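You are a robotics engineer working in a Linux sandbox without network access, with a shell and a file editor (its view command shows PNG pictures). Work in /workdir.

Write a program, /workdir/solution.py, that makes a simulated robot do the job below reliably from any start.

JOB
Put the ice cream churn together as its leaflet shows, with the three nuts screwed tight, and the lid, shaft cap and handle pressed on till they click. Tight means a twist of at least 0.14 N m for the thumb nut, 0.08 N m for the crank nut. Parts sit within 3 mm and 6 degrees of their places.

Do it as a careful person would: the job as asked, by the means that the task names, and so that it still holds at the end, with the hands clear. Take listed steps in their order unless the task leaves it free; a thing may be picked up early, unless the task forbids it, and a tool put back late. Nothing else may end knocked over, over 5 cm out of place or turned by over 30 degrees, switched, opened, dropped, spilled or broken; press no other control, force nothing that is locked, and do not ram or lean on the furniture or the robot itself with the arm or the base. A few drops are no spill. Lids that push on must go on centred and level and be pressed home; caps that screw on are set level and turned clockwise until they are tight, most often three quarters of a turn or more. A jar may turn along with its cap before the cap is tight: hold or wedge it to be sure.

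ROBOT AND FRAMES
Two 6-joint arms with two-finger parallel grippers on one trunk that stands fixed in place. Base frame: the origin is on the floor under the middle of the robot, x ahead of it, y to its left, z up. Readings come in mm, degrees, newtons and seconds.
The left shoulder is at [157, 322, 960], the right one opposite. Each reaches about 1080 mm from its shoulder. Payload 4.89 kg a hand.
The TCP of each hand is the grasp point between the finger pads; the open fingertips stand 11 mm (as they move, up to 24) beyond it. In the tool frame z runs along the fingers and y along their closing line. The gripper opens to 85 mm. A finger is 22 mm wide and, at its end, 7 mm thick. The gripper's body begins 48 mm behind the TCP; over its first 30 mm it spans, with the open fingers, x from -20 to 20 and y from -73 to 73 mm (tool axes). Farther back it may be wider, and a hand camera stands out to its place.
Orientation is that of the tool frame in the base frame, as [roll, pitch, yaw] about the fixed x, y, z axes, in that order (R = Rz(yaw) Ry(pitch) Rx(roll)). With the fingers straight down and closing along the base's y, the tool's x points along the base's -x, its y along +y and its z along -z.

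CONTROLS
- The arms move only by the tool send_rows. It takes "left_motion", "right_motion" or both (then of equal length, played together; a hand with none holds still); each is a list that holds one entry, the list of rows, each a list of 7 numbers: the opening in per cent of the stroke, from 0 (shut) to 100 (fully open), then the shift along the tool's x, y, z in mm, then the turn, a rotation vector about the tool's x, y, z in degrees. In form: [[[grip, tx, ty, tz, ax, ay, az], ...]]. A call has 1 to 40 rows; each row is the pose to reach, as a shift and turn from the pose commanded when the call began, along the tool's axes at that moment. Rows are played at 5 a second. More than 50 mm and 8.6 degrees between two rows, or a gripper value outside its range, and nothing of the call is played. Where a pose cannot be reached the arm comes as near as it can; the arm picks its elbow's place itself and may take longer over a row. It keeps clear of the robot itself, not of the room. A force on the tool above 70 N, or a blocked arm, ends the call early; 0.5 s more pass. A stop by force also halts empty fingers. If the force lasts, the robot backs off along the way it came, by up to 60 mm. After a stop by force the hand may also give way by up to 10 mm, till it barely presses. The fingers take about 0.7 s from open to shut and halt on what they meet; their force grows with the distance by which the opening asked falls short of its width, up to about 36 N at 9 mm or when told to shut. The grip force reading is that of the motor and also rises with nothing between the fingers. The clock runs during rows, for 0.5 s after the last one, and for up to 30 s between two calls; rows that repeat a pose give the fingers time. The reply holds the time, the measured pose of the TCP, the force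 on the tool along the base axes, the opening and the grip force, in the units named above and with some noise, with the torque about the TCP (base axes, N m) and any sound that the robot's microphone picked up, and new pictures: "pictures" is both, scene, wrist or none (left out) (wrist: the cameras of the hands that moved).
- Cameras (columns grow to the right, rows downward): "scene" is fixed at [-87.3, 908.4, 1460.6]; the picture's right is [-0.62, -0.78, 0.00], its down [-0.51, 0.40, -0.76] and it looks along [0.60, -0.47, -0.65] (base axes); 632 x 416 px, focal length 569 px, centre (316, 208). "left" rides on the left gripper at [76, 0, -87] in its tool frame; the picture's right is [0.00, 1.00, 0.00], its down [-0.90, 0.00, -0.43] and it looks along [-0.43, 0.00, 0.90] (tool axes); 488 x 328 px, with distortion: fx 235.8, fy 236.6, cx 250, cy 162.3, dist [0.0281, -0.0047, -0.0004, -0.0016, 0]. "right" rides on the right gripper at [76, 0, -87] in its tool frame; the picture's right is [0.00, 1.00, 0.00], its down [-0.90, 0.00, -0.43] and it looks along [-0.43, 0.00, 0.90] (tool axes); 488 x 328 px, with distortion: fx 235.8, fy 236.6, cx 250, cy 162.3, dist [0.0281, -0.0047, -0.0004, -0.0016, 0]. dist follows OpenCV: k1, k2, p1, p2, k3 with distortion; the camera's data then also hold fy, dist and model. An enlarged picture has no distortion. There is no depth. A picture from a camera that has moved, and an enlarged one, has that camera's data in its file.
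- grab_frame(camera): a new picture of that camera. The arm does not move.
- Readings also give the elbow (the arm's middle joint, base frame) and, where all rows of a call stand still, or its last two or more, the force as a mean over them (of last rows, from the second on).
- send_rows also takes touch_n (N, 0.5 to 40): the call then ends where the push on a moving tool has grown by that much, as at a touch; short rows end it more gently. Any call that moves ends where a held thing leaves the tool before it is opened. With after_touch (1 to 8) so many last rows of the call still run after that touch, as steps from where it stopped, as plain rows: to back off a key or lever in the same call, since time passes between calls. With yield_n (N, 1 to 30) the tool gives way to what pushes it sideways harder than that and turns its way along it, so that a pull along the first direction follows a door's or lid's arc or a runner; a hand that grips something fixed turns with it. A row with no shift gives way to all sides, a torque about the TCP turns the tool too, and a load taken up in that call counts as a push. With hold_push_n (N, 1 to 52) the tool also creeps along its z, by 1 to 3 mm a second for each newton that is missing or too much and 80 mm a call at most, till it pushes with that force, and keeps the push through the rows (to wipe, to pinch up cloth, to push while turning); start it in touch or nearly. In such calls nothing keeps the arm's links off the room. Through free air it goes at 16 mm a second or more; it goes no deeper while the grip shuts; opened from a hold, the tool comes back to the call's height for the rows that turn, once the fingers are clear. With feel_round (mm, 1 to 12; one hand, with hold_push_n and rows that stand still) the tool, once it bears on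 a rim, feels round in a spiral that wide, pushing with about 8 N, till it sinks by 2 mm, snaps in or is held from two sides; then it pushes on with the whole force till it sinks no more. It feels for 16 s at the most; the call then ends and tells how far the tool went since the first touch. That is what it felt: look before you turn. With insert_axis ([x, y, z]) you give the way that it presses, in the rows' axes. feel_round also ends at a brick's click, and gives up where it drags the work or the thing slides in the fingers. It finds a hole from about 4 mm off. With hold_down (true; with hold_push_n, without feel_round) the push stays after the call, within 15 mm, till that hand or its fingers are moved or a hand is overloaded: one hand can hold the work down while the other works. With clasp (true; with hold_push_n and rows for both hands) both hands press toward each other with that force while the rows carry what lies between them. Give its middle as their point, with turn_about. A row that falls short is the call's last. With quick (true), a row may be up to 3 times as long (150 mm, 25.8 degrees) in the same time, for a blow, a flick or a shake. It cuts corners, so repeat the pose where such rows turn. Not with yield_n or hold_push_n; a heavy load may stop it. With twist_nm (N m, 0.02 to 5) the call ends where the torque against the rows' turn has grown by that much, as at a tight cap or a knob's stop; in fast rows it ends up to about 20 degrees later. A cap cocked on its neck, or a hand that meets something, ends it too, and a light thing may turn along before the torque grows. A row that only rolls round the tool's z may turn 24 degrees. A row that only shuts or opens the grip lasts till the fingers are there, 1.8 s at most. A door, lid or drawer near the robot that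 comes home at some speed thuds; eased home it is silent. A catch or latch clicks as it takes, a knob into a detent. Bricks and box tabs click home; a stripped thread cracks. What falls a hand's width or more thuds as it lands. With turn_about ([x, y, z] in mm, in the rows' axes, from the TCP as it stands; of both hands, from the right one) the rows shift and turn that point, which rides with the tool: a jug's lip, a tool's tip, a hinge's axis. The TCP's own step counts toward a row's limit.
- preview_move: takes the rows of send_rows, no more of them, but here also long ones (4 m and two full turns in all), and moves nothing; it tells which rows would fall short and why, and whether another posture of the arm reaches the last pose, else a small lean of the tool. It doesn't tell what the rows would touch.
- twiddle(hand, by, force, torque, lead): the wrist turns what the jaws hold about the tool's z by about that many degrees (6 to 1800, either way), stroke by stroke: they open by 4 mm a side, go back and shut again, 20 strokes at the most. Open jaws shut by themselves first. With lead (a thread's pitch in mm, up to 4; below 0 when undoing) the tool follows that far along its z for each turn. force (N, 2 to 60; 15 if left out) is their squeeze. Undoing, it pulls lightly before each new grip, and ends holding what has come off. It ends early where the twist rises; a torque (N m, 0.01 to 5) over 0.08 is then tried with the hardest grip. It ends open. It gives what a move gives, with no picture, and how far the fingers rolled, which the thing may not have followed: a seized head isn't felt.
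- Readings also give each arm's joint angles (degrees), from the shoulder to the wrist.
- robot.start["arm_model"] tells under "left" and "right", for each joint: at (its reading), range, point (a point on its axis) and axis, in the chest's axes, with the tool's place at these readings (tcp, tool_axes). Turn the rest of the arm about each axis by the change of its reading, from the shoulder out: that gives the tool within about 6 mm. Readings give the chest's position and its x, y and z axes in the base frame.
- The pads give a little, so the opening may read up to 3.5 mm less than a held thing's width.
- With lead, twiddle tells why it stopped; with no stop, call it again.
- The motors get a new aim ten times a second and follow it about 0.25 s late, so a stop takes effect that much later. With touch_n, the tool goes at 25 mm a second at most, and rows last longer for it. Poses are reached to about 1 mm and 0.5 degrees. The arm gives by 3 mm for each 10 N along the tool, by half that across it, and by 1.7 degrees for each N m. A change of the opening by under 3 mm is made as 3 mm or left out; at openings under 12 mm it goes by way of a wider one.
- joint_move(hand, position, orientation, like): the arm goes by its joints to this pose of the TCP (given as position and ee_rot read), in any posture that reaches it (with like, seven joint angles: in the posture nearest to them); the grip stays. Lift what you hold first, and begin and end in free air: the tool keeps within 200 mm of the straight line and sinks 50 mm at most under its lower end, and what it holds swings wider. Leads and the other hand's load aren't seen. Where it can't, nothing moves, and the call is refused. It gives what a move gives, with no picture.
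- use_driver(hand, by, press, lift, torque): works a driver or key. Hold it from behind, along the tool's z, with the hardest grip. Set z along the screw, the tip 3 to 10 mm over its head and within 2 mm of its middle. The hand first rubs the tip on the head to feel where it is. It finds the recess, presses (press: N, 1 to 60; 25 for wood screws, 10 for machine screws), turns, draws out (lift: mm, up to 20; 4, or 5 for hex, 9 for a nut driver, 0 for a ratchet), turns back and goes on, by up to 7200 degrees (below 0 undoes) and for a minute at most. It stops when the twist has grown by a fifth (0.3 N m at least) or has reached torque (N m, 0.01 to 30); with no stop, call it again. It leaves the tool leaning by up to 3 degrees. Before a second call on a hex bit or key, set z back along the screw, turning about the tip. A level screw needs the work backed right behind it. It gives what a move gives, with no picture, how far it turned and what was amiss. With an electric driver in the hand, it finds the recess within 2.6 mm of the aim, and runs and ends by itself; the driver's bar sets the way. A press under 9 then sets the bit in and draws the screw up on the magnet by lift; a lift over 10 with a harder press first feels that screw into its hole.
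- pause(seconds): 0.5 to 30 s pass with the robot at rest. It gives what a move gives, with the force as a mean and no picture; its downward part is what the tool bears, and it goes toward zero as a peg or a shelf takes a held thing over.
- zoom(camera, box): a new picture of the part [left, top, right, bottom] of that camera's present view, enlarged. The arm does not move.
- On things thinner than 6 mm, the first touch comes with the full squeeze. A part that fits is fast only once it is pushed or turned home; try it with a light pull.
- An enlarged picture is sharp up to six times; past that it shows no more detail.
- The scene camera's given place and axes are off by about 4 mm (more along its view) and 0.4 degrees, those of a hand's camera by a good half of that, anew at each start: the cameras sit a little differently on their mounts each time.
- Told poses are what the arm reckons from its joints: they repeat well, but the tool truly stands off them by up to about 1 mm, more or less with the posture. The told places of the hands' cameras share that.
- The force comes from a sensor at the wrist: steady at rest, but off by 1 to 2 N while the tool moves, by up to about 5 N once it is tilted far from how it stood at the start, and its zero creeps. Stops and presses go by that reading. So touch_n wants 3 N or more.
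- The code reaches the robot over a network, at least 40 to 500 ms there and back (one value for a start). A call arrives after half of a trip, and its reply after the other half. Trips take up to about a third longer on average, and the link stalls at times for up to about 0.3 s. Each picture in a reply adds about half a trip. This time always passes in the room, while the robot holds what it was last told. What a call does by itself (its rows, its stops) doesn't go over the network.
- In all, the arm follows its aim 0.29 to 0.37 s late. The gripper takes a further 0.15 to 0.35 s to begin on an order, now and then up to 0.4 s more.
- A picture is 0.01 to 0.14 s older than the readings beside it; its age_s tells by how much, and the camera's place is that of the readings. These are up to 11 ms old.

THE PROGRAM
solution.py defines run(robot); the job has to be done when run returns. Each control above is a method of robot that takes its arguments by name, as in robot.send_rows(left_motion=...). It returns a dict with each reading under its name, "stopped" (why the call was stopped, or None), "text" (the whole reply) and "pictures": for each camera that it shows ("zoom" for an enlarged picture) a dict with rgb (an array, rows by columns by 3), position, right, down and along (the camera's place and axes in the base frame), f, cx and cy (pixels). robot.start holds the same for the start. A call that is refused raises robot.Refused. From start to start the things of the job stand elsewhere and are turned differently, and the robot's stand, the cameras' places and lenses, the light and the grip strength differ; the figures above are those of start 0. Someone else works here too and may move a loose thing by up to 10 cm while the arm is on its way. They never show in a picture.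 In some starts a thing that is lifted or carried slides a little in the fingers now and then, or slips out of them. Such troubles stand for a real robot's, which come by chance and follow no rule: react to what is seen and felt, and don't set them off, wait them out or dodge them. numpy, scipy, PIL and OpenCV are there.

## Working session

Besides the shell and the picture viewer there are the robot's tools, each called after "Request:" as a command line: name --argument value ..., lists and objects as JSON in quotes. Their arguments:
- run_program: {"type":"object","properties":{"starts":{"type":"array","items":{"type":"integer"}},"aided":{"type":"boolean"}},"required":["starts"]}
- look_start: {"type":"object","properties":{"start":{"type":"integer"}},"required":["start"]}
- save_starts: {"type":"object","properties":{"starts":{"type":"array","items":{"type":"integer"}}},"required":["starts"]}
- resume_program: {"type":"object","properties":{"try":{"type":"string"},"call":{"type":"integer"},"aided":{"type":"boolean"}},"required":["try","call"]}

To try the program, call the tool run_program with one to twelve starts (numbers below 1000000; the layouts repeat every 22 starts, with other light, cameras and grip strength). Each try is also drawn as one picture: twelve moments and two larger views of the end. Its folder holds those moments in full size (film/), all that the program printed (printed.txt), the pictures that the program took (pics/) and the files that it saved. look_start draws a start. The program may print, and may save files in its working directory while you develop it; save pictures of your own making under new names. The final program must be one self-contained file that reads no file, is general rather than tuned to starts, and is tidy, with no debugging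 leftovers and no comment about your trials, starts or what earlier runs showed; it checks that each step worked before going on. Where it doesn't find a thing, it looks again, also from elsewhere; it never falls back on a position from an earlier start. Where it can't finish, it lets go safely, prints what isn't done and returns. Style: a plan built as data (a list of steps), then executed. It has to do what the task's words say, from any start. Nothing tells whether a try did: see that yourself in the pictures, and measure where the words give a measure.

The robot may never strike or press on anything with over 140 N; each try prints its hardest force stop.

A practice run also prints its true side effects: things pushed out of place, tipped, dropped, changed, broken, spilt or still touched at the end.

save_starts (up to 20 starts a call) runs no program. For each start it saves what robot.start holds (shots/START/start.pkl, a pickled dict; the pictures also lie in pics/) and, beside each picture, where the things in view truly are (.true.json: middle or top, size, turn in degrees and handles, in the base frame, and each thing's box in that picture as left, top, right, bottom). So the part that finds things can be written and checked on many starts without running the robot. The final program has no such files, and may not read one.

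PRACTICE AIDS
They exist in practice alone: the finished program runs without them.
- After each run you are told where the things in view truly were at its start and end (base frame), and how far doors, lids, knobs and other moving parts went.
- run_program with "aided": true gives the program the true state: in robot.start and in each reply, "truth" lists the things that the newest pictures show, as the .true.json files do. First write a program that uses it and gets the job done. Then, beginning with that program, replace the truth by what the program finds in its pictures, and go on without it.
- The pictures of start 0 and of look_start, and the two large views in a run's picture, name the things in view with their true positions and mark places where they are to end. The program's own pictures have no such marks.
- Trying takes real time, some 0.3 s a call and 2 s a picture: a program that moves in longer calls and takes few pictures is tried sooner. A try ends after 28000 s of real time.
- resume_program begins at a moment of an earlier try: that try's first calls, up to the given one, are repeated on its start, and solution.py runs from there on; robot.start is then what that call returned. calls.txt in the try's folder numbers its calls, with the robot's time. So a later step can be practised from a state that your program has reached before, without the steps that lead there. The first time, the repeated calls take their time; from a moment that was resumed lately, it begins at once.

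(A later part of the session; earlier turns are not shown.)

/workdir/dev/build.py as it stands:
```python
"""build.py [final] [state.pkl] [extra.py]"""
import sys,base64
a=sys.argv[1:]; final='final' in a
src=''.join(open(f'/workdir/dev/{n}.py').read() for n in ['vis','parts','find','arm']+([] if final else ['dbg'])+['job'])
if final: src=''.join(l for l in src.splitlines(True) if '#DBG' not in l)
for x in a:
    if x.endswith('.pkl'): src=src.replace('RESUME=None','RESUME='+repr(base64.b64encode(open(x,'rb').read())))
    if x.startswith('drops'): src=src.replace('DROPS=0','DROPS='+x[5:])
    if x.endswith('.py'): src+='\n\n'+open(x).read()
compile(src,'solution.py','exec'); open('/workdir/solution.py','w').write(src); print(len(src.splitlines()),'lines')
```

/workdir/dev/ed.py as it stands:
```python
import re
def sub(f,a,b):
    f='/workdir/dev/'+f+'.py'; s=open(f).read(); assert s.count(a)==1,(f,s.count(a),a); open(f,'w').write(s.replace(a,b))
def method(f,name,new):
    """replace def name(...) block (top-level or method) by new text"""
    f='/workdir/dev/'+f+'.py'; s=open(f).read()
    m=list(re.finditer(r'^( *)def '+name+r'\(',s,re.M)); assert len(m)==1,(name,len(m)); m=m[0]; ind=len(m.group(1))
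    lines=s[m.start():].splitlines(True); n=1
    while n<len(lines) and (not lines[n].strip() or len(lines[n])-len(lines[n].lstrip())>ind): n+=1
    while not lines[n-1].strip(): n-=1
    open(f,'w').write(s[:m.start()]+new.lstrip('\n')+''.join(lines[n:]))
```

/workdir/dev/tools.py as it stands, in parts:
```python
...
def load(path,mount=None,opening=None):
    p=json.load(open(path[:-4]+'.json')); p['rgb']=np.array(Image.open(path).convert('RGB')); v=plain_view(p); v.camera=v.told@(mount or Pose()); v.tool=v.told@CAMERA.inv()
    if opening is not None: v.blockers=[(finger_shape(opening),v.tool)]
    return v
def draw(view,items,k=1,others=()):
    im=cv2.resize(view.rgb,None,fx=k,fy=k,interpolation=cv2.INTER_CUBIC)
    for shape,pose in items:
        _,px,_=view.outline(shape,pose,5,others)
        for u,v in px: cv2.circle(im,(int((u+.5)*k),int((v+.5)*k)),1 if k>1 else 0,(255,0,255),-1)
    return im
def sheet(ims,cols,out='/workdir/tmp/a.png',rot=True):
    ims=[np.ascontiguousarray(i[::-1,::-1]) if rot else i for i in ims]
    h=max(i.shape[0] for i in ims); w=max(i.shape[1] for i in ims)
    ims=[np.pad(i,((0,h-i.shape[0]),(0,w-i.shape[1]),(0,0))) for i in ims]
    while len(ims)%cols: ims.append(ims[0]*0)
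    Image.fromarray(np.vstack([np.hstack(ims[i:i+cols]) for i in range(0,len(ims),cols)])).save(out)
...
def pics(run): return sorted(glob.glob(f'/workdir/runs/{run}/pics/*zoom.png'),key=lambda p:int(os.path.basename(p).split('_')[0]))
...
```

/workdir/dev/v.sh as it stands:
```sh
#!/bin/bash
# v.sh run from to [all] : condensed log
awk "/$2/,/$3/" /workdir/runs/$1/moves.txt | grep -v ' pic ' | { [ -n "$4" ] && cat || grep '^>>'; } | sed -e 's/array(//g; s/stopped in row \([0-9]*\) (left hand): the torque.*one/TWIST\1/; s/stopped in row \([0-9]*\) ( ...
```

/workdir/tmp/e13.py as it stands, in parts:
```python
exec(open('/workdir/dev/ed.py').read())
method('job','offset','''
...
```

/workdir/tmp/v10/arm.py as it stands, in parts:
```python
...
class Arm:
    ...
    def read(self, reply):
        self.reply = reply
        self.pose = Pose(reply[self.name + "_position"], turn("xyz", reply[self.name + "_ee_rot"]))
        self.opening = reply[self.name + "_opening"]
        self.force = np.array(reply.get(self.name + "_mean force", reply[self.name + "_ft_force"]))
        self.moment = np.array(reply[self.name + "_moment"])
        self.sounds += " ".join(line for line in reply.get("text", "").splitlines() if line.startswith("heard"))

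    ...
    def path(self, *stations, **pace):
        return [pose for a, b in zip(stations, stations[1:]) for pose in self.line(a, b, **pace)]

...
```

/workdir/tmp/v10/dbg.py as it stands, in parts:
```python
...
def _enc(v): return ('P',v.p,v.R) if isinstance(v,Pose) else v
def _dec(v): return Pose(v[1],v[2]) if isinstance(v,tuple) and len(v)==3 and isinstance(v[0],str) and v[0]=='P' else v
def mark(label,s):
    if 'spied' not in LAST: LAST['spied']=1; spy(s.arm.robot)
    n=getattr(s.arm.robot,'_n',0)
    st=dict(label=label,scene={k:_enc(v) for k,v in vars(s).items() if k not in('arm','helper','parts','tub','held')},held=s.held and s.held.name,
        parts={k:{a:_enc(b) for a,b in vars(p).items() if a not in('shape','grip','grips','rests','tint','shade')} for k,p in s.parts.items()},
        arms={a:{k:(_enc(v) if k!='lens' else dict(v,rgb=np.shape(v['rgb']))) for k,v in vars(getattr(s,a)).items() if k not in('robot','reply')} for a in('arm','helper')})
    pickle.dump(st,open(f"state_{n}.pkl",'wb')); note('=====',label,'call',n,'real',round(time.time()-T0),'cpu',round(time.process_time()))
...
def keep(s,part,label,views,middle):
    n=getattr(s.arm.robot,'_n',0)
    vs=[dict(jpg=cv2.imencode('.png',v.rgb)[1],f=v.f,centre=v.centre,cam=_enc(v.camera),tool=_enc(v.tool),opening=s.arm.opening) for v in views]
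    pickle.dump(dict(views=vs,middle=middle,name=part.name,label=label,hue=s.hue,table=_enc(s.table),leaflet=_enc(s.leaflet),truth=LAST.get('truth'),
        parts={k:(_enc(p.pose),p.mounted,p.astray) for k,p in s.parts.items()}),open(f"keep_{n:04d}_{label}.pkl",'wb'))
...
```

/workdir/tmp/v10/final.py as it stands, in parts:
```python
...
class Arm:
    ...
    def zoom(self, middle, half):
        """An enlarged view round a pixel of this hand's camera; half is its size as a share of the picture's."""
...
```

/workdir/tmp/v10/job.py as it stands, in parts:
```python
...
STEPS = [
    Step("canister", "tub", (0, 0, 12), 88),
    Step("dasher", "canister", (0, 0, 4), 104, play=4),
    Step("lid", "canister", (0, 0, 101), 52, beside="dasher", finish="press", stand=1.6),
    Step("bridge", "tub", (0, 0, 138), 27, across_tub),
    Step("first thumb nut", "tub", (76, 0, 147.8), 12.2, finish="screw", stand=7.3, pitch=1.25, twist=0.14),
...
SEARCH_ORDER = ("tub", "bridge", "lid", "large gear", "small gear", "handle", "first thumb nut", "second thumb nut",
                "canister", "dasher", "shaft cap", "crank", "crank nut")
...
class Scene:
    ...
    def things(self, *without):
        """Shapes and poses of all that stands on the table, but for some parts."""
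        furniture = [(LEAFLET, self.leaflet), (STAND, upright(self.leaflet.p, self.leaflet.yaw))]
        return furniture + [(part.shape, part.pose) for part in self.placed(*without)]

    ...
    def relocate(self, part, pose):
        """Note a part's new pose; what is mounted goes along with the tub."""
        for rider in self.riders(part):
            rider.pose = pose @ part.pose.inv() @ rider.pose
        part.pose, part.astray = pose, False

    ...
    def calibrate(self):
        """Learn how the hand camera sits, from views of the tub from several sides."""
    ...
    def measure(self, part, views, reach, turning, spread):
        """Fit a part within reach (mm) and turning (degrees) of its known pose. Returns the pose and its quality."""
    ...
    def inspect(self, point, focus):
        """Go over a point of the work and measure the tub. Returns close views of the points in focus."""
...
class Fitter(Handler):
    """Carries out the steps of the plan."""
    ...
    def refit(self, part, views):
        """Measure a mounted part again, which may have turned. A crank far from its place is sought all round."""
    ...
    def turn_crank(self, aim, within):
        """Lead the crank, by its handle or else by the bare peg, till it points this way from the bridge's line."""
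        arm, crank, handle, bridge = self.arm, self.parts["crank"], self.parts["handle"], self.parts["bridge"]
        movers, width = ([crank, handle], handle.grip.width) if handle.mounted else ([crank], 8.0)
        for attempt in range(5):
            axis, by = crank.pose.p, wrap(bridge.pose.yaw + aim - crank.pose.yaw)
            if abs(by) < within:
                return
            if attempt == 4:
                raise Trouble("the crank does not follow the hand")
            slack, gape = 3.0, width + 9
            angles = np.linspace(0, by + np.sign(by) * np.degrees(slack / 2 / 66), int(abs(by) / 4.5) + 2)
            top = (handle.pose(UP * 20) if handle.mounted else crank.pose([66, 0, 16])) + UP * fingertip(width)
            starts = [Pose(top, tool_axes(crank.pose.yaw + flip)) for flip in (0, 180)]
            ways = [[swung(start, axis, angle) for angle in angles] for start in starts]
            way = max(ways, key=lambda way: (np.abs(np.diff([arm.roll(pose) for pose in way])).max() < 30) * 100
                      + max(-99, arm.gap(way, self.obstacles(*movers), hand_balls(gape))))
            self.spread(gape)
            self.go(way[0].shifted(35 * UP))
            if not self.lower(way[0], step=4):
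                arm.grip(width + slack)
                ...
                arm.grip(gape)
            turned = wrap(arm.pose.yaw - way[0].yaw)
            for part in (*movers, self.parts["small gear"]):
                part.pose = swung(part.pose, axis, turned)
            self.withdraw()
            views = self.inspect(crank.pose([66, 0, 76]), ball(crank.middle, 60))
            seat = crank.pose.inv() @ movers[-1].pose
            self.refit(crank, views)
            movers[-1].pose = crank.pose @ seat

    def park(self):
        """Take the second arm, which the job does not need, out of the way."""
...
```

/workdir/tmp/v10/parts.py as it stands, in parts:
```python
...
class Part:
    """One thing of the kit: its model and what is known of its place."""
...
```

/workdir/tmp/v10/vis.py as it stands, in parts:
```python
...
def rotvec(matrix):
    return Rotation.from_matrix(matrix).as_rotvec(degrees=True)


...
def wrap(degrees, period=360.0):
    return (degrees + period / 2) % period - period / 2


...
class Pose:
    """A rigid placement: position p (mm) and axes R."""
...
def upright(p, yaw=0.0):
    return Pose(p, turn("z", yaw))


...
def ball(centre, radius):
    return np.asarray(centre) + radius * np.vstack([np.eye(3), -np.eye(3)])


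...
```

View /workdir/runs/037_start152/film.png

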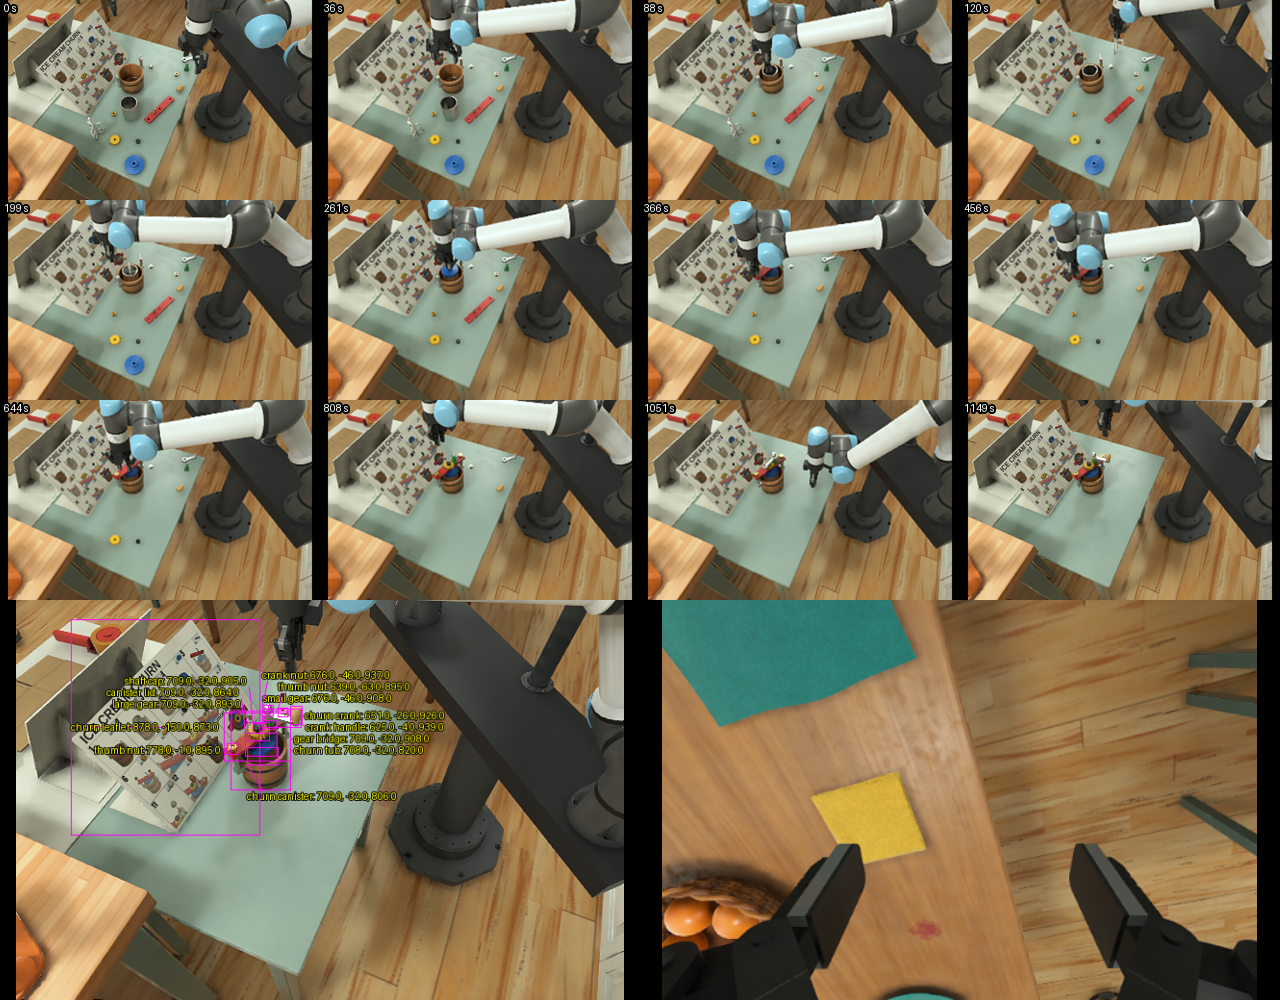

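```bash
cd /workdir; cat > tmp/t10.py <<'E'
exec(open('/workdir/dev/tools.py').read())
def note(*a): pass
def show(*a): pass
run='037_start152'; P=pics(run); num=lambda p:int(os.path.basename(p).split('_')[0])
by={num(p):p for p in P}
s=Fitter.__new__(Fitter); s.parts={k:Part(k) for k in SEARCH_ORDER}; s.tub=s.parts['tub']; s.held=None
s.leaflet=Pose([3000,0,0]); s.tub.pose=upright([708.5,-32,740],23.5); s.tub.astray=False
for st in STEPS:
    p=s.parts[st.part]; yaw={'bridge':-156.5,'crank':141,'small gear':111}.get(st.part,0)
    p.pose=upright(s.parts[st.onto].pose(st.seat),yaw); p.mounted=True; p.astray=False
ims=[]
for a,b,c,d in ((596,597,599,600),(609,610,612,613),(621,622,624,625),(633,634,636,637)):
    whole=[load(by[a],None,85),load(by[c],None,85)]; close=[load(by[b],None,85),load(by[d],None,85)]
    pose,q=s.measure(s.tub,whole,12,14,(4,4,.7,.01,.01,3)); s.relocate(s.tub,pose)
    cr=s.parts['crank']; p2,q2=s.measure(cr,close,2,20,(1,1,.2,2,2,5))
    print('tub',round(q,2),pose.p,round(pose.yaw,1),'crank',round(q2,2),round(p2.yaw,1),'tilt',round(p2.tilt,1),'rel',round(wrap(p2.yaw-s.parts['bridge'].pose.yaw),1))
    ims+=[draw(v,[(cr.shape,p2)],1,s.things(cr)) for v in close]
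sheet(ims,2)
E
python3 tmp/t10.py; for n in 036_start140 036_start141 036_start142 036_start143 036_start144 036_start146 036_start147 036_start148 036_start151 035_start132 035_start133 035_start134 035_start135 035_start136 035_start137 035_start138 035_start139; do echo -n "$n: "; W=200 dev/v.sh $n 'turn the crank to' '===== end' | awk '/^measure (tub|crank)/{for(i=1;i<=NF;i++) if($i=="moved"){printf "%s q%s y%s; ", $2,$3,$(i-2)}}'; echo; done
```

```text
tub 0.87 [709.1  -31.14 739.45] 23.5 crank 0.79 139.7 tilt 0.9 rel -63.8
tub 0.91 [709.03 -30.93 738.95] 23.4 crank 0.91 140.1 tilt 1.4 rel -63.4
tub 0.91 [709.07 -30.92 739.15] 23.5 crank 0.92 140.5 tilt 2.0 rel -63.0
tub 0.91 [709.06 -31.11 739.  ] 23.5 crank 0.92 140.6 tilt 2.0 rel -62.9
036_start140: tub q0.89 y-8.60; crank q0.90 y109.09; 
036_start141: tub q0.84 y21.40; crank q0.89 y142.41; 
036_start142: tub q0.83 y41.42; crank q0.87 y161.43; 
036_start143: tub q0.70 y49.99; crank q0.75 y170.41; 
036_start144: tub q0.78 y36.84; crank q0.78 y153.67; tub q0.80 y36.82; crank q0.84 y156.62; 
036_start146: tub q0.93 y86.77; crank q0.80 y26.56; 
036_start147: tub q0.78 y145.76; crank q0.91 y84.48; 
036_start148: tub q0.76 y87.37; crank q0.75 y-153.08; 
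036_start151: tub q0.84 y146.27; crank q0.92 y87.98; 
035_start132: tub q0.79 y59.71; crank q0.76 y176.49; 
035_start133: tub q0.87 y145.52; crank q0.86 y86.08; 
035_start134: tub q0.87 y131.12; crank q0.83 y69.39; 
035_start135: tub q0.84 y39.53; crank q0.86 y159.69; 
035_start136: tub q0.80 y138.41; crank q0.90 y76.68; 
035_start137: tub q0.77 y50.80; crank q0.87 y169.39; 
035_start138: tub q0.80 y92.05; crank q0.87 y-149.35; 
035_start139: tub q0.84 y45.67; crank q0.93 y164.73; 
```

View /workdir/tmp/a.png

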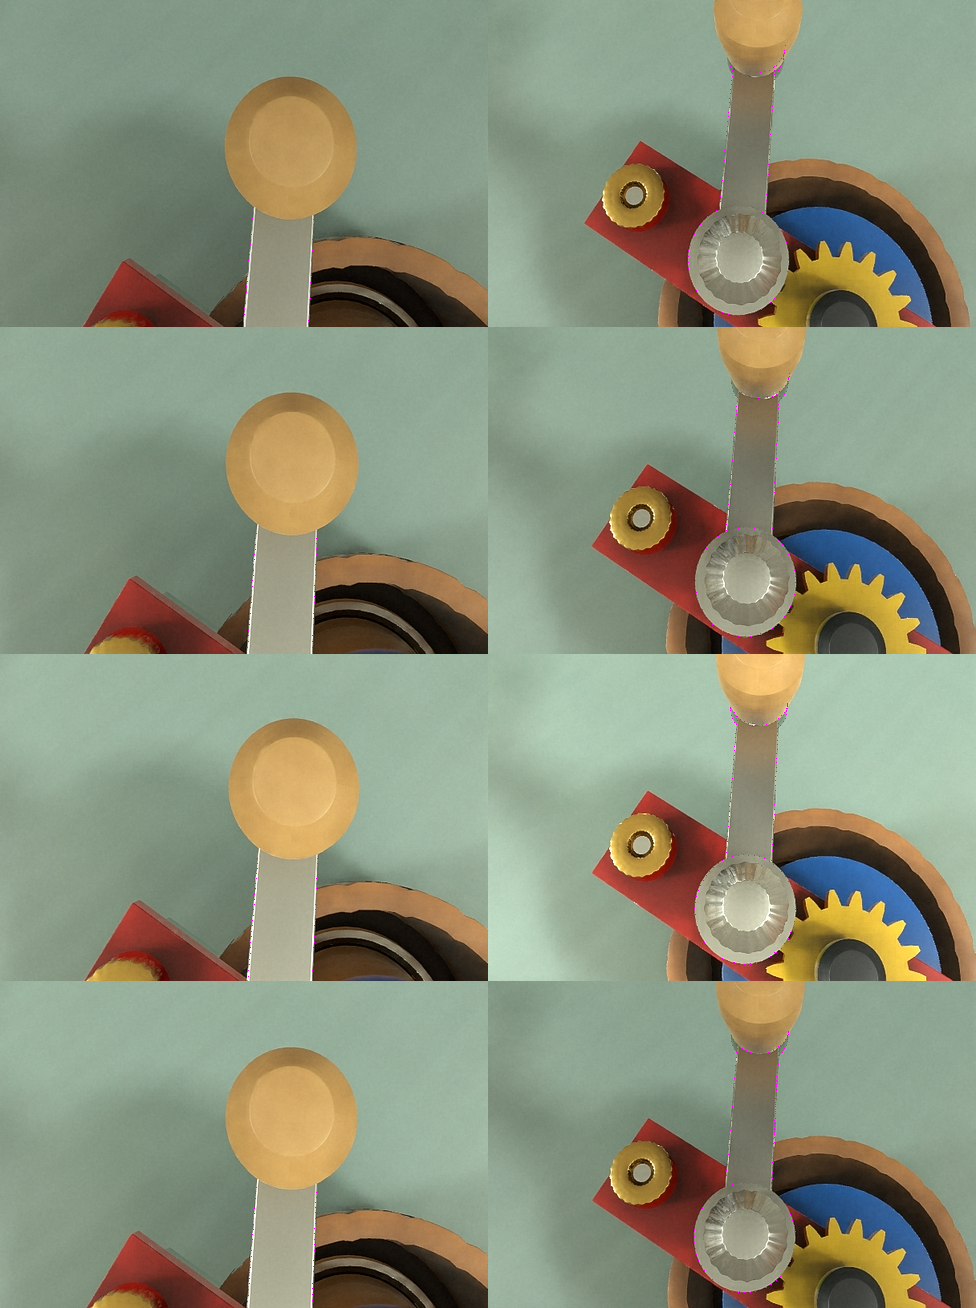

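```bash
cd /workdir; python3 - <<'E'
exec(open('/workdir/dev/ed.py').read())
sub('job','''        for attempt in range(5):
            axis, by = crank.pose.p, wrap(bridge.pose.yaw + aim - crank.pose.yaw)
''','''        slack, gape, lead = 3.0, width + 9, 2.0  # lead: the degrees by which the crank lags behind the hand
        for attempt in range(5):
            axis, by = crank.pose.p, wrap(bridge.pose.yaw + aim - crank.pose.yaw)
''')
sub('job','''            slack, gape = 3.0, width + 9
            angles = np.linspace(0, by + np.sign(by) * np.degrees(slack / 2 / 66), int(abs(by) / 4.5) + 2)
''','''            angles = np.linspace(0, by + np.sign(by) * lead, int((abs(by) + lead) / 4.5) + 2)
''')
sub('job','''            movers[-1].pose = crank.pose @ seat
''','''            movers[-1].pose = crank.pose @ seat
            lead = np.clip(lead + np.sign(by) * wrap(bridge.pose.yaw + aim - crank.pose.yaw), 1, 7)
''')
E
sed -n '/def turn_crank/,/def park/p' dev/job.py
ls runs/030_start130/state_*; ls runs/037_start152/pics | grep zoom.png | head -32 | tr '\n' ' '; head -45 runs/037_start152/calls.txt | awk '{printf "%s:%s ", $1, substr($NF,1,1)}'
```

```text
    def turn_crank(self, aim, within):
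        """Lead the crank, by its handle or else by the bare peg, till it points this way from the bridge's line."""
        arm, crank, handle, bridge = self.arm, self.parts["crank"], self.parts["handle"], self.parts["bridge"]
        movers, width = ([crank, handle], handle.grip.width) if handle.mounted else ([crank], 8.0)
        slack, gape, lead = 3.0, width + 9, 2.0  # lead: the degrees by which the crank lags behind the hand
        for attempt in range(5):
            axis, by = crank.pose.p, wrap(bridge.pose.yaw + aim - crank.pose.yaw)
            if abs(by) < within:
                return
            if attempt == 4:
                raise Trouble("the crank does not follow the hand")
            angles = np.linspace(0, by + np.sign(by) * lead, int((abs(by) + lead) / 4.5) + 2)
            top = (handle.pose(UP * 20) if handle.mounted else crank.pose([66, 0, 16])) + UP * fingertip(width)
            starts = [Pose(top, tool_axes(crank.pose.yaw + flip)) for flip in (0, 180)]
            ways = [[swung(start, axis, angle) for angle in angles] for start in starts]
            way = max(ways, key=lambda way: (np.abs(np.diff([arm.roll(pose) for pose in way])).max() < 30) * 100
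                      + max(-99, arm.gap(way, self.obstacles(*movers), hand_balls(gape))))
            self.spread(gape)
            self.go(way[0].shifted(35 * UP))
            if not self.lower(way[0], step=4):
                arm.grip(width + slack)
                arm.play(way[1:], touch_n=6)
                arm.grip(gape)
            turned = wrap(arm.pose.yaw - way[0].yaw)
            for part in (*movers, self.parts["small gear"]):
                part.pose = swung(part.pose, axis, turned)
            self.withdraw()
            views = self.inspect(crank.pose([66, 0, 76]), ball(crank.middle, 60))
            seat = crank.pose.inv() @ movers[-1].pose
            self.refit(crank, views)
            movers[-1].pose = crank.pose @ seat
            lead = np.clip(lead + np.sign(by) * wrap(bridge.pose.yaw + aim - crank.pose.yaw), 1, 7)

    def park(self):
runs/030_start130/state_1.pkl
runs/030_start130/state_132.pkl
runs/030_start130/state_170.pkl
runs/030_start130/state_2.pkl
runs/030_start130/state_232.pkl
runs/030_start130/state_27.pkl
runs/030_start130/state_315.pkl
runs/030_start130/state_380.pkl
runs/030_start130/state_451.pkl
runs/030_start130/state_482.pkl
runs/030_start130/state_50.pkl
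runs/030_start130/state_513.pkl
runs/030_start130/state_584.pkl
runs/030_start130/state_634.pkl
runs/030_start130/state_659.pkl
runs/030_start130/state_94.pkl
004_zoom.png 005_zoom.png 006_zoom.png 007_zoom.png 009_zoom.png 010_zoom.png 011_zoom.png 012_zoom.png 015_zoom.png 016_zoom.png 017_zoom.png 018_zoom.png 021_zoom.png 023_zoom.png 026_zoom.png 029_zoom.png 031_zoom.png 034_zoom.png 036_zoom.png 041_zoom.png 044_zoom.png 045_zoom.png 054_zoom.png 055_zoom.png 058_zoom.png 059_zoom.png 063_zoom.png 066_zoom.png 071_zoom.png 074_zoom.png 080_zoom.png 081_zoom.png 1:s 2:s 3:z 4:z 5:z 6:z 7:s 8:z 9:z 10:z 11:z 12:s 13:z 14:z 15:z 16:z 17:s 18:z 19:s 20:z 21:s 22:z 23:s 24:z 25:s 26:z 27:s 28:z 29:s 30:z 31:s 32:s 33:s 34:z 35:s 36:z 37:z 38:s 39:s 40:s 41:s 42:s 43:s 44:s 45:z 
```

```bash
cd /workdir; cat > tmp/t11.py <<'E'
exec(open('/workdir/dev/tools.py').read())
def note(*a): pass
P={int(os.path.basename(p).split('_')[0]):p for p in pics('037_start152')}
views=[load(P[k],None,85) for k in (21,23,26,29,31)]
mount,pose,misfit=calibrate(Part('tub').shape,upright([708,-33,740],28),views); print(mount.p,rotvec(mount.R),pose.p,pose.yaw,misfit)
st=pickle.load(open('/workdir/runs/030_start130/state_634.pkl','rb')); print(st['label'],_dec(st['scene']['leaflet']).p)
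st['arms']['arm']['mount']=_enc(mount); st['arms']['arm']['width']=33.0
poses={'tub':upright([708.5,-31.5,740],23.5)}
for s in STEPS: poses[s.part]=upright(poses[s.onto](s.seat),{'bridge':-156.5,'crank':139.7,'small gear':111}.get(s.part,0))
for k,p in poses.items(): st['parts'][k]['pose']=_enc(p)
pickle.dump(st,open('/workdir/tmp/s152.pkl','wb'))
E
python3 tmp/t11.py
cat > tmp/x152.py <<'E'
_resumed=resumed
def resumed(robot):
    s=_resumed(robot); s.arm.read(robot.start); s.arm.aim=s.arm.pose; s.arm.width=s.arm.opening
    s.refit(s.parts['crank'],s.inspect(s.parts['crank'].pose([66,0,76]),ball(s.parts['crank'].middle,60)))
    return s
E
python3 dev/build.py tmp/s152.pkl tmp/x152.py
```

```text
[ 1.   -0.39 -0.68] [-0.09 -0.02  0.15] [708.65 -32.88 739.98] 28.187986175545074 0.10700996477070733
turn the crank to where the leaflet shows it [810.75 -81.48 739.78]
2495 lines
```

Request:
resume_program --try "037_start152" --call 549

```text
start 152: the program ran to its end; ended at 1122 s after 19 calls; force stops 0; side effects: none; picture: runs/038_start152/film.png
truly, at the start (base frame, mm): churn tub middle [708.0, -33.0, 820.0], turned 28.0 degrees; churn canister middle [768.0, 132.0, 794.0], turned -43.0 degrees; churn dasher middle [939.0, 164.0, 814.0], turned 34.0 degrees; gear bridge middle [633.0, 154.0, 770.0], turned 26.0 degrees; large gear middle [872.0, 227.0, 745.0], turned 68.0 degrees; small gear middle [404.0, -27.0, 760.0], turned -45.0 degrees; churn crank middle [354.0, -92.0, 753.0], turned -178.0 degrees; canister lid middle [828.0, 362.0, 751.0], turned 148.0 degrees; thumb nut middle [844.0, 99.0, 747.0], turned -72.0 degrees; thumb nut middle [471.0, -13.0, 747.0], turned -20.0 degrees; shaft cap middle [782.0, 271.0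, 747.0], turned 136.0 degrees; crank nut middle [577.0, -115.0, 748.0], turned 140.0 degrees; crank handle middle [494.0, 83.0, 752.0], turned 91.0 degrees; churn leaflet middle [878.0, -150.0, 873.0], turned -135.0 degrees; carton leaflet middle [1037.0, -309.0, 873.0], turned 45.0 degrees
truly, at the end (base frame, mm): churn tub middle [708.0, -32.0, 820.0], turned 24.0 degrees; churn canister middle [709.0, -32.0, 806.0], turned -63.0 degrees; churn dasher middle [707.0, -38.0, 830.0], turned -18.0 degrees; gear bridge middle [709.0, -32.0, 908.0], turned -157.0 degrees; large gear middle [709.0, -31.0, 893.0], turned -30.0 degrees; small gear middle [676.0, -46.0, 908.0], turned 19.0 degrees; churn crank middle [650.0, -27.0, 926.0], turned 143.0 degrees; canister lid middle [709.0, -32.0, 864.0], turned 115.0 degrees; thumb nut middle [639.0, -63.0, 895.0], turned -96.0 degrees; thumb nut middle [778.0, -1.0, 895.0], turned -18.0 degrees; shaft cap middle [709.0, -31.0, 905.0], turned 62.0 degrees; crank nut middle [676.0, -46.0, 937.0], turned 156.0 degrees; crank handle middle [622.0, -7.0, 939.0], turned -171.0 degrees; churn leaflet middle [878.0, -150.0, 873.0], turned -135.0 degrees
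The churn is put together.
```

```bash
cd /workdir; python3 dev/lint.py; python3 dev/build.py final; grep -c "note(\|DBG\|show(\|keep(\|truth\|RESUME\|sabotage\|mark(\|open(\|pickle" solution.py; mkdir -p tmp/v11; cp dev/{vis,parts,find,arm,dbg,job}.py tmp/v11/; cp solution.py tmp/v11/final.py; diff tmp/v10/final.py solution.py; cat > tmp/ends.py <<'E'
import sys,glob,os,cv2,numpy as np
ims=[]
for r in sys.argv[1:]:
    P=sorted(glob.glob(r+'/pics/*zoom.png'),key=lambda p:int(os.path.basename(p).split('_')[0]))
    im=cv2.imread(P[-2])[::-1,::-1].copy(); im=cv2.resize(im,(420,281),interpolation=cv2.INTER_AREA); cv2.putText(im,r[-3:],(5,22),0,.8,(255,255,255),2); ims.append(im)
while len(ims)%3: ims.append(ims[0]*0)
cv2.imwrite('/workdir/tmp/ends.png',np.vstack([np.hstack(ims[i:i+3]) for i in range(0,len(ims),3)]))
E
python3 tmp/ends.py runs/037_*
```

```text
unused local any_way {'parts'}
unused def press
unused local press {'step'}
unused def screw
2370 lines; over 120: 0 over 130: 0 max 120
2370 lines
0
2303a2304
>         slack, gape, lead = 3.0, width + 9, 2.0  # lead: the degrees by which the crank lags behind the hand
2310,2311c2311
<             slack, gape = 3.0, width + 9
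<             angles = np.linspace(0, by + np.sign(by) * np.degrees(slack / 2 / 66), int(abs(by) / 4.5) + 2)
---
>             angles = np.linspace(0, by + np.sign(by) * lead, int((abs(by) + lead) / 4.5) + 2)
2330a2331
>             lead = np.clip(lead + np.sign(by) * wrap(bridge.pose.yaw + aim - crank.pose.yaw), 1, 7)
```

View /workdir/tmp/ends.png

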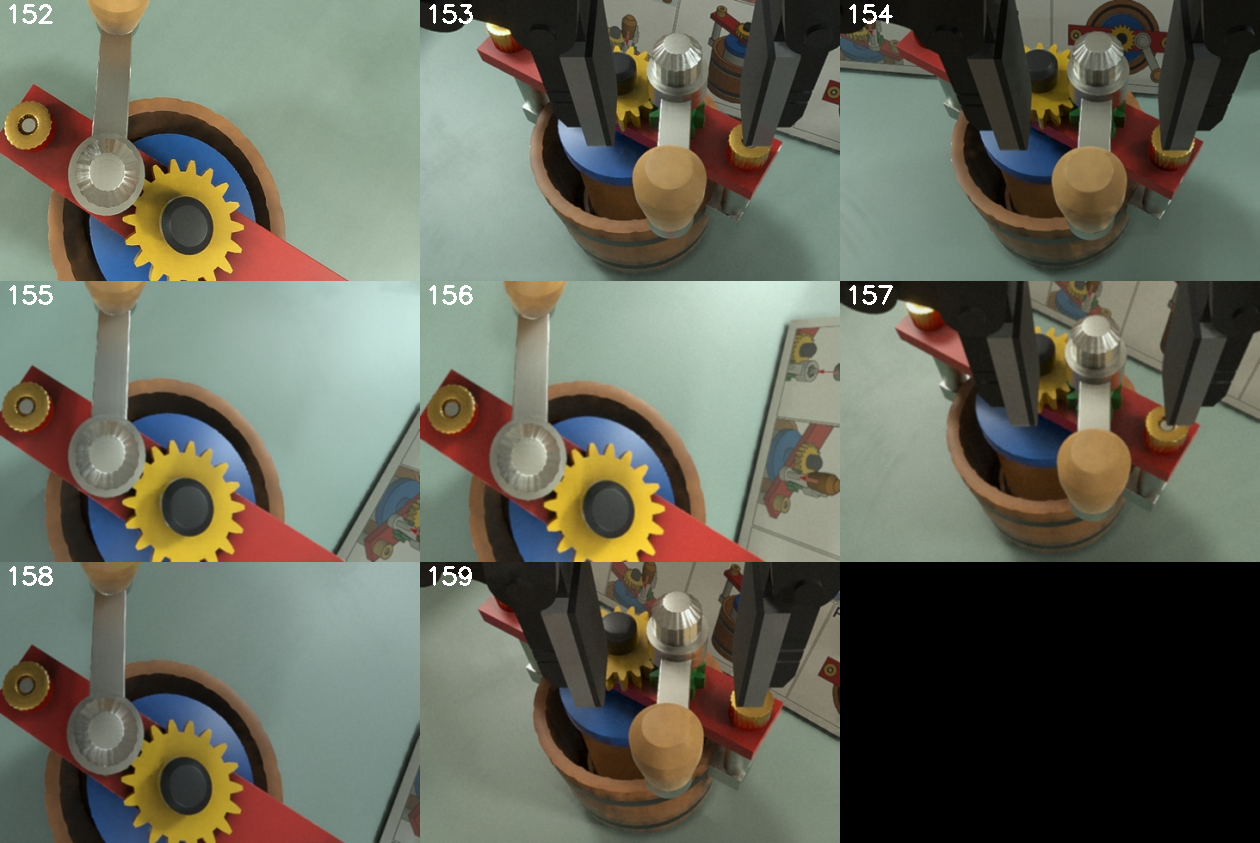

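Request:
run_program --starts '[160,161,162,163,164,165,166,167]'

```text
start 160: the program ran to its end; ended at 1426 s after 609 calls; force stops 0; side effects: none; picture: runs/039_start160/film.png
truly, at the start (base frame, mm): churn tub middle [599.0, 501.0, 820.0], turned 94.0 degrees; churn canister middle [654.0, 652.0, 794.0], turned -80.0 degrees; churn dasher middle [696.0, 813.0, 814.0], turned -9.0 degrees; gear bridge middle [387.0, 562.0, 770.0], turned -81.0 degrees; large gear middle [421.0, 709.0, 745.0], turned -145.0 degrees; small gear middle [556.0, 347.0, 760.0], turned 108.0 degrees; churn crank middle [424.0, 377.0, 753.0], turned 94.0 degrees; canister lid middle [490.0, 811.0, 751.0], turned 12.0 degrees; thumb nut middle [384.0, 788.0, 747.0], turned -91.0 degrees; thumb nut middle [495.0, 711.0, 747.0], turned 96.0 degrees; shaft cap middle [402.0, 831.0, 747.0], turned -93.0 degrees; crank nut middle [491.0, 319.0, 748.0], turned 48.0 degrees; crank handle middle [648.0, 312.0, 752.0], turned -58.0 degrees
truly, at the end (base frame, mm): churn tub middle [600.0, 500.0, 820.0], turned 94.0 degrees; churn canister middle [601.0, 500.0, 806.0], turned -94.0 degrees; churn dasher middle [593.0, 500.0, 830.0], turned -90.0 degrees; gear bridge middle [600.0, 501.0, 908.0], turned -86.0 degrees; large gear middle [600.0, 500.0, 893.0], turned 139.0 degrees; small gear middle [603.0, 466.0, 908.0], turned -92.0 degrees; churn crank middle [576.0, 448.0, 926.0], turned -147.0 degrees; canister lid middle [601.0, 500.0, 864.0], turned -21.0 degrees; thumb nut middle [605.0, 424.0, 895.0], turned -147.0 degrees; thumb nut middle [594.0, 576.0, 895.0], turned 62.0 degrees; shaft cap middle [600.0, 500.0, 905.0], turned 161.0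 degrees; crank nut middle [603.0, 466.0, 937.0], turned 62.0 degrees; crank handle middle [547.0, 429.0, 939.0], turned 164.0 degrees; churn leaflet middle [816.0, 531.0, 873.0], turned -89.0 degrees
the fingers missed the lid
The churn is put together.

start 161: the program ran to its end; ended at 1819 s after 831 calls; force stops 0; side effects: none; picture: runs/039_start161/film.png
truly, at the start (base frame, mm): churn tub middle [676.0, -8.0, 820.0], turned -134.0 degrees; churn canister middle [823.0, 81.0, 794.0], turned -141.0 degrees; churn dasher middle [981.0, 111.0, 814.0], turned 157.0 degrees; gear bridge middle [484.0, 54.0, 770.0], turned -135.0 degrees; large gear middle [603.0, -136.0, 745.0], turned 165.0 degrees; small gear middle [537.0, -100.0, 760.0], turned 178.0 degrees; churn crank middle [759.0, -69.0, 753.0], turned -140.0 degrees; canister lid middle [727.0, 282.0, 751.0], turned -143.0 degrees; thumb nut middle [766.0, 127.0, 747.0], turned 109.0 degrees; thumb nut middle [718.0, 141.0, 747.0], turned -98.0 degrees; shaft cap middle [792.0, 356.0, 747.0], turned 27.0 degrees; crank nut middle [572.0, 28.0, 748.0], turned 90.0 degrees; crank handle middle [397.0, -127.0, 752.0], turned 177.0 degrees; churn leaflet middle [843.0, -185.0, 873.0], turned -135.0 degrees; carton leaflet middle [1001.0, -344.0, 873.0], turned 45.0 degrees
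truly, at the end (base frame, mm): churn tub middle [672.0, -7.0, 820.0], turned -136.0 degrees; churn canister middle [672.0, -6.0, 806.0], turned -144.0 degrees; churn dasher middle [665.0, -7.0, 831.0], turned -78.0 degrees; gear bridge middle [672.0, -6.0, 908.0], turned -136.0 degrees; large gear middle [672.0, -5.0, 893.0], turned -90.0 degrees; small gear middle [647.0, -30.0, 908.0], turned 40.0 degrees; churn crank middle [616.0, -21.0, 926.0], turned 164.0 degrees; canister lid middle [672.0, -6.0, 864.0], turned -176.0 degrees; thumb nut middle [617.0, -59.0, 895.0], turned -105.0 degrees; thumb nut middle [727.0, 46.0, 895.0], turned -103.0 degrees; shaft cap middle [672.0, -5.0, 905.0], turned 123.0 degrees; crank nut middle [647.0, -30.0, 937.0], turned 71.0 degrees; crank handle middle [583.0, -11.0, 939.0], turned -35.0 degrees; churn leaflet middle [843.0, -185.0, 873.0], turned -135.0 degrees
the second thumb nut slipped out of the fingers
the crank slipped out of the fingers
the crank nut sticks high on its thread
The churn is put together.

start 162: the program ran to its end; ended at 1138 s after 532 calls; force stops 0; side effects: none; picture: runs/039_start162/film.png
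truly, at the start (base frame, mm): churn tub middle [607.0, 535.0, 820.0], turned -3.0 degrees; churn canister middle [401.0, 653.0, 794.0], turned 97.0 degrees; churn dasher middle [437.0, 763.0, 814.0], turned -43.0 degrees; gear bridge middle [390.0, 395.0, 770.0], turned -85.0 degrees; large gear middle [505.0, 659.0, 745.0], turned -21.0 degrees; small gear middle [619.0, 167.0, 760.0], turned -160.0 degrees; churn crank middle [447.0, 146.0, 753.0], turned -27.0 degrees; canister lid middle [538.0, 758.0, 751.0], turned 96.0 degrees; thumb nut middle [437.0, 558.0, 747.0], turned -16.0 degrees; thumb nut middle [584.0, 311.0, 747.0], turned -29.0 degrees; shaft cap middle [702.0, 690.0, 747.0], turned -7.0 degrees; crank nut middle [363.0, 180.0, 748.0], turned -35.0 degrees; crank handle middle [495.0, 260.0, 752.0], turned 115.0 degrees
truly, at the end (base frame, mm): churn tub middle [607.0, 534.0, 820.0], turned -3.0 degrees; churn canister middle [608.0, 534.0, 806.0], turned 67.0 degrees; churn dasher middle [603.0, 538.0, 830.0], turned -122.0 degrees; gear bridge middle [608.0, 533.0, 908.0], turned 177.0 degrees; large gear middle [609.0, 534.0, 893.0], turned -74.0 degrees; small gear middle [573.0, 535.0, 908.0], turned -9.0 degrees; churn crank middle [559.0, 564.0, 926.0], turned 115.0 degrees; canister lid middle [608.0, 534.0, 864.0], turned 63.0 degrees; thumb nut middle [683.0, 530.0, 895.0], turned -38.0 degrees; thumb nut middle [531.0, 538.0, 895.0], turned -12.0 degrees; shaft cap middle [609.0, 534.0, 905.0], turned -68.0 degrees; crank nut middle [573.0, 535.0, 937.0], turned 10.0 degrees; crank handle middle [544.0, 595.0, 939.0], turned -50.0 degrees; churn leaflet middle [816.0, 419.0, 873.0], turned -90.0 degrees
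The churn is put together.

start 163: the program ran to its end; ended at 1365 s after 629 calls; force stops 0; side effects: none; picture: runs/039_start163/film.png
truly, at the start (base frame, mm): churn tub middle [762.0, 37.0, 820.0], turned -158.0 degrees; churn canister middle [955.0, 170.0, 794.0], turned -59.0 degrees; churn dasher middle [1097.0, 153.0, 814.0], turned 157.0 degrees; gear bridge middle [658.0, 231.0, 770.0], turned -139.0 degrees; large gear middle [803.0, 222.0, 745.0], turned 28.0 degrees; small gear middle [611.0, -235.0, 760.0], turned 31.0 degrees; churn crank middle [554.0, -114.0, 753.0], turned 76.0 degrees; canister lid middle [891.0, 337.0, 751.0], turned -162.0 degrees; thumb nut middle [726.0, 199.0, 747.0], turned 75.0 degrees; thumb nut middle [641.0, 118.0, 747.0], turned -24.0 degrees; shaft cap middle [1020.0, 229.0, 747.0], turned 123.0 degrees; crank nut middle [564.0, 103.0, 748.0], turned 50.0 degrees; crank handle middle [526.0, 0.0, 752.0], turned 119.0 degrees; churn leaflet middle [890.0, -127.0, 873.0], turned -135.0 degrees
truly, at the end (base frame, mm): churn tub middle [760.0, 34.0, 820.0], turned -160.0 degrees; churn canister middle [761.0, 33.0, 806.0], turned -61.0 degrees; churn dasher middle [767.0, 35.0, 830.0], turned 100.0 degrees; gear bridge middle [761.0, 33.0, 908.0], turned -160.0 degrees; large gear middle [761.0, 34.0, 893.0], turned -33.0 degrees; small gear middle [728.0, 21.0, 908.0], turned -166.0 degrees; churn crank middle [703.0, 42.0, 926.0], turned 139.0 degrees; canister lid middle [761.0, 33.0, 864.0], turned -179.0 degrees; thumb nut middle [831.0, 60.0, 895.0], turned 47.0 degrees; thumb nut middle [689.0, 7.0, 895.0], turned -30.0 degrees; shaft cap middle [761.0, 34.0, 905.0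], turned 59.0 degrees; crank nut middle [728.0, 21.0, 937.0], turned 57.0 degrees; crank handle middle [677.0, 65.0, 939.0], turned 11.0 degrees; churn leaflet middle [890.0, -127.0, 873.0], turned -135.0 degrees
The churn is put together.

start 164: the program ran to its end; ended at 1451 s after 616 calls; force stops 0; side effects: none; picture: runs/039_start164/film.png
truly, at the start (base frame, mm): churn tub middle [662.0, 57.0, 820.0], turned -136.0 degrees; churn canister middle [829.0, 124.0, 794.0], turned -140.0 degrees; churn dasher middle [917.0, 216.0, 814.0], turned 170.0 degrees; gear bridge middle [586.0, 240.0, 770.0], turned -142.0 degrees; large gear middle [732.0, 234.0, 745.0], turned -179.0 degrees; small gear middle [717.0, -33.0, 760.0], turned -88.0 degrees; churn crank middle [470.0, -96.0, 753.0], turned -63.0 degrees; canister lid middle [789.0, 318.0, 751.0], turned -62.0 degrees; thumb nut middle [739.0, 464.0, 747.0], turned -7.0 degrees; thumb nut middle [539.0, 91.0, 747.0], turned -120.0 degrees; shaft cap middle [674.0, 321.0, 747.0], turned -60.0 degrees; crank nut middle [455.0, 55.0, 748.0], turned -51.0 degrees; crank handle middle [438.0, -9.0, 753.0], turned -20.0 degrees; churn leaflet middle [836.0, -118.0, 873.0], turned -135.0 degrees
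truly, at the end (base frame, mm): churn tub middle [664.0, 57.0, 820.0], turned -139.0 degrees; churn canister middle [664.0, 57.0, 806.0], turned -157.0 degrees; churn dasher middle [671.0, 59.0, 830.0], turned 97.0 degrees; gear bridge middle [664.0, 58.0, 908.0], turned -139.0 degrees; large gear middle [664.0, 58.0, 893.0], turned 86.0 degrees; small gear middle [638.0, 35.0, 908.0], turned 35.0 degrees; churn crank middle [607.0, 46.0, 926.0], turned 160.0 degrees; canister lid middle [664.0, 57.0, 864.0], turned -95.0 degrees; thumb nut middle [606.0, 7.0, 895.0], turned -44.0 degrees; thumb nut middle [721.0, 107.0, 895.0], turned -152.0 degrees; shaft cap middle [664.0, 58.0, 905.0], turned -115.0 degrees; crank nut middle [638.0, 35.0, 937.0], turned -51.0 degrees; crank handle middle [575.0, 58.0, 939.0], turned 148.0 degrees; churn leaflet middle [836.0, -118.0, 873.0], turned -135.0 degrees
The churn is put together.

start 165: the program ran to its end; ended at 1413 s after 677 calls; force stops 0; side effects: none; picture: runs/039_start165/film.png
truly, at the start (base frame, mm): churn tub middle [706.0, 63.0, 820.0], turned -130.0 degrees; churn canister middle [887.0, 149.0, 794.0], turned -34.0 degrees; churn dasher middle [997.0, 252.0, 814.0], turned -31.0 degrees; gear bridge middle [620.0, 175.0, 770.0], turned -119.0 degrees; large gear middle [779.0, 202.0, 745.0], turned 5.0 degrees; small gear middle [462.0, 75.0, 760.0], turned 59.0 degrees; churn crank middle [565.0, -198.0, 753.0], turned -101.0 degrees; canister lid middle [833.0, 392.0, 751.0], turned 1.0 degrees; thumb nut middle [914.0, 236.0, 747.0], turned 131.0 degrees; thumb nut middle [832.0, -13.0, 747.0], turned 108.0 degrees; shaft cap middle [959.0, 200.0, 747.0],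 turned -118.0 degrees; crank nut middle [713.0, -112.0, 748.0], turned -115.0 degrees; crank handle middle [527.0, -28.0, 752.0], turned 101.0 degrees
truly, at the end (base frame, mm): churn tub middle [704.0, 59.0, 820.0], turned -129.0 degrees; churn canister middle [705.0, 58.0, 806.0], turned -49.0 degrees; churn dasher middle [698.0, 59.0, 830.0], turned -91.0 degrees; gear bridge middle [704.0, 58.0, 908.0], turned -130.0 degrees; large gear middle [705.0, 59.0, 893.0], turned -43.0 degrees; small gear middle [682.0, 31.0, 908.0], turned -136.0 degrees; churn crank middle [650.0, 37.0, 927.0], turned 169.0 degrees; canister lid middle [705.0, 58.0, 864.0], turned -28.0 degrees; thumb nut middle [656.0, 0.0, 895.0], turned 112.0 degrees; thumb nut middle [753.0, 118.0, 895.0], turned 116.0 degrees; shaft cap middle [705.0, 59.0, 905.0], turned -149.0 degrees; crank nut middle [682.0, 31.0, 937.0], turned -99.0 degrees; crank handle middle [616.0, 44.0, 939.0], turned -122.0 degrees; churn leaflet middle [913.0, -114.0, 873.0], turned -135.0 degrees
the dasher does not go onto its seat
The churn is put together.

start 166: the program ran to its end; ended at 1222 s after 588 calls; force stops 0; side effects: none; picture: runs/039_start166/film.png
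truly, at the start (base frame, mm): churn tub middle [724.0, 82.0, 820.0], turned -138.0 degrees; churn canister middle [884.0, 137.0, 794.0], turned -133.0 degrees; churn dasher middle [916.0, 292.0, 814.0], turned 80.0 degrees; gear bridge middle [598.0, 237.0, 770.0], turned -138.0 degrees; large gear middle [951.0, 206.0, 745.0], turned 137.0 degrees; small gear middle [482.0, 52.0, 760.0], turned 19.0 degrees; churn crank middle [569.0, -20.0, 753.0], turned -98.0 degrees; canister lid middle [760.0, 344.0, 751.0], turned 129.0 degrees; thumb nut middle [822.0, 210.0, 747.0], turned -69.0 degrees; thumb nut middle [551.0, 120.0, 747.0], turned 58.0 degrees; shaft cap middle [1045.0, 201.0, 747.0], turned 133.0 degrees; crank nut middle [451.0, -43.0, 748.0], turned 39.0 degrees; crank handle middle [656.0, 208.0, 752.0], turned 143.0 degrees; churn leaflet middle [878.0, -79.0, 873.0], turned -135.0 degrees
truly, at the end (base frame, mm): churn tub middle [723.0, 78.0, 820.0], turned -139.0 degrees; churn canister middle [724.0, 77.0, 806.0], turned -134.0 degrees; churn dasher middle [723.0, 71.0, 830.0], turned -1.0 degrees; gear bridge middle [723.0, 78.0, 908.0], turned -138.0 degrees; large gear middle [723.0, 78.0, 893.0], turned 47.0 degrees; small gear middle [697.0, 54.0, 908.0], turned -143.0 degrees; churn crank middle [666.0, 65.0, 926.0], turned 162.0 degrees; canister lid middle [724.0, 77.0, 864.0], turned 114.0 degrees; thumb nut middle [666.0, 28.0, 895.0], turned -91.0 degrees; thumb nut middle [780.0, 128.0, 895.0], turned 34.0 degrees; shaft cap middle [723.0, 78.0, 905.0], turned 58.0 degrees; crank nut middle [697.0, 55.0, 937.0], turned 55.0 degrees; crank handle middle [634.0, 76.0, 939.0], turned -59.0 degrees; churn leaflet middle [878.0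, -79.0, 873.0], turned -135.0 degrees
The churn is put together.

start 167: the program ran to its end; ended at 1288 s after 632 calls; force stops 0; side effects: none; picture: runs/039_start167/film.png
truly, at the start (base frame, mm): churn tub middle [683.0, 47.0, 820.0], turned -35.0 degrees; churn canister middle [815.0, 196.0, 794.0], turned -46.0 degrees; churn dasher middle [955.0, 183.0, 814.0], turned -42.0 degrees; gear bridge middle [631.0, 175.0, 770.0], turned -135.0 degrees; large gear middle [809.0, 339.0, 745.0], turned 169.0 degrees; small gear middle [620.0, -70.0, 760.0], turned 148.0 degrees; churn crank middle [531.0, -15.0, 753.0], turned -113.0 degrees; canister lid middle [905.0, 283.0, 751.0], turned 127.0 degrees; thumb nut middle [613.0, 223.0, 747.0], turned 98.0 degrees; thumb nut middle [521.0, 84.0, 747.0], turned -176.0 degrees; shaft cap middle [920.0, 391.0, 747.0], turned -119.0 degrees; crank nut middle [793.0, -19.0, 748.0], turned -7.0 degrees; crank handle middle [587.0, -145.0, 752.0], turned 95.0 degrees
truly, at the end (base frame, mm): churn tub middle [678.0, 46.0, 820.0], turned -37.0 degrees; churn canister middle [678.0, 46.0, 806.0], turned -61.0 degrees; churn dasher middle [672.0, 47.0, 830.0], turned -97.0 degrees; gear bridge middle [678.0, 46.0, 908.0], turned 143.0 degrees; large gear middle [679.0, 46.0, 893.0], turned 71.0 degrees; small gear middle [650.0, 67.0, 908.0], turned -42.0 degrees; churn crank middle [654.0, 99.0, 926.0], turned 83.0 degrees; canister lid middle [678.0, 46.0, 864.0], turned 111.0 degrees; thumb nut middle [739.0, 1.0, 895.0], turned 62.0 degrees; thumb nut middle [618.0, 92.0, 895.0], turned 177.0 degrees; shaft cap middle [679.0, 46.0, 905.0], turned -176.0 degrees; crank nut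 middle [650.0, 67.0, 937.0], turned -19.0 degrees; crank handle middle [658.0, 133.0, 939.0], turned -164.0 degrees; churn leaflet middle [899.0, -99.0, 873.0], turned -136.0 degrees
the fingers missed the shaft cap
The churn is put together.
```

```bash
cd /workdir; python3 tmp/ends.py runs/039_*
```

```text
(no output)
```

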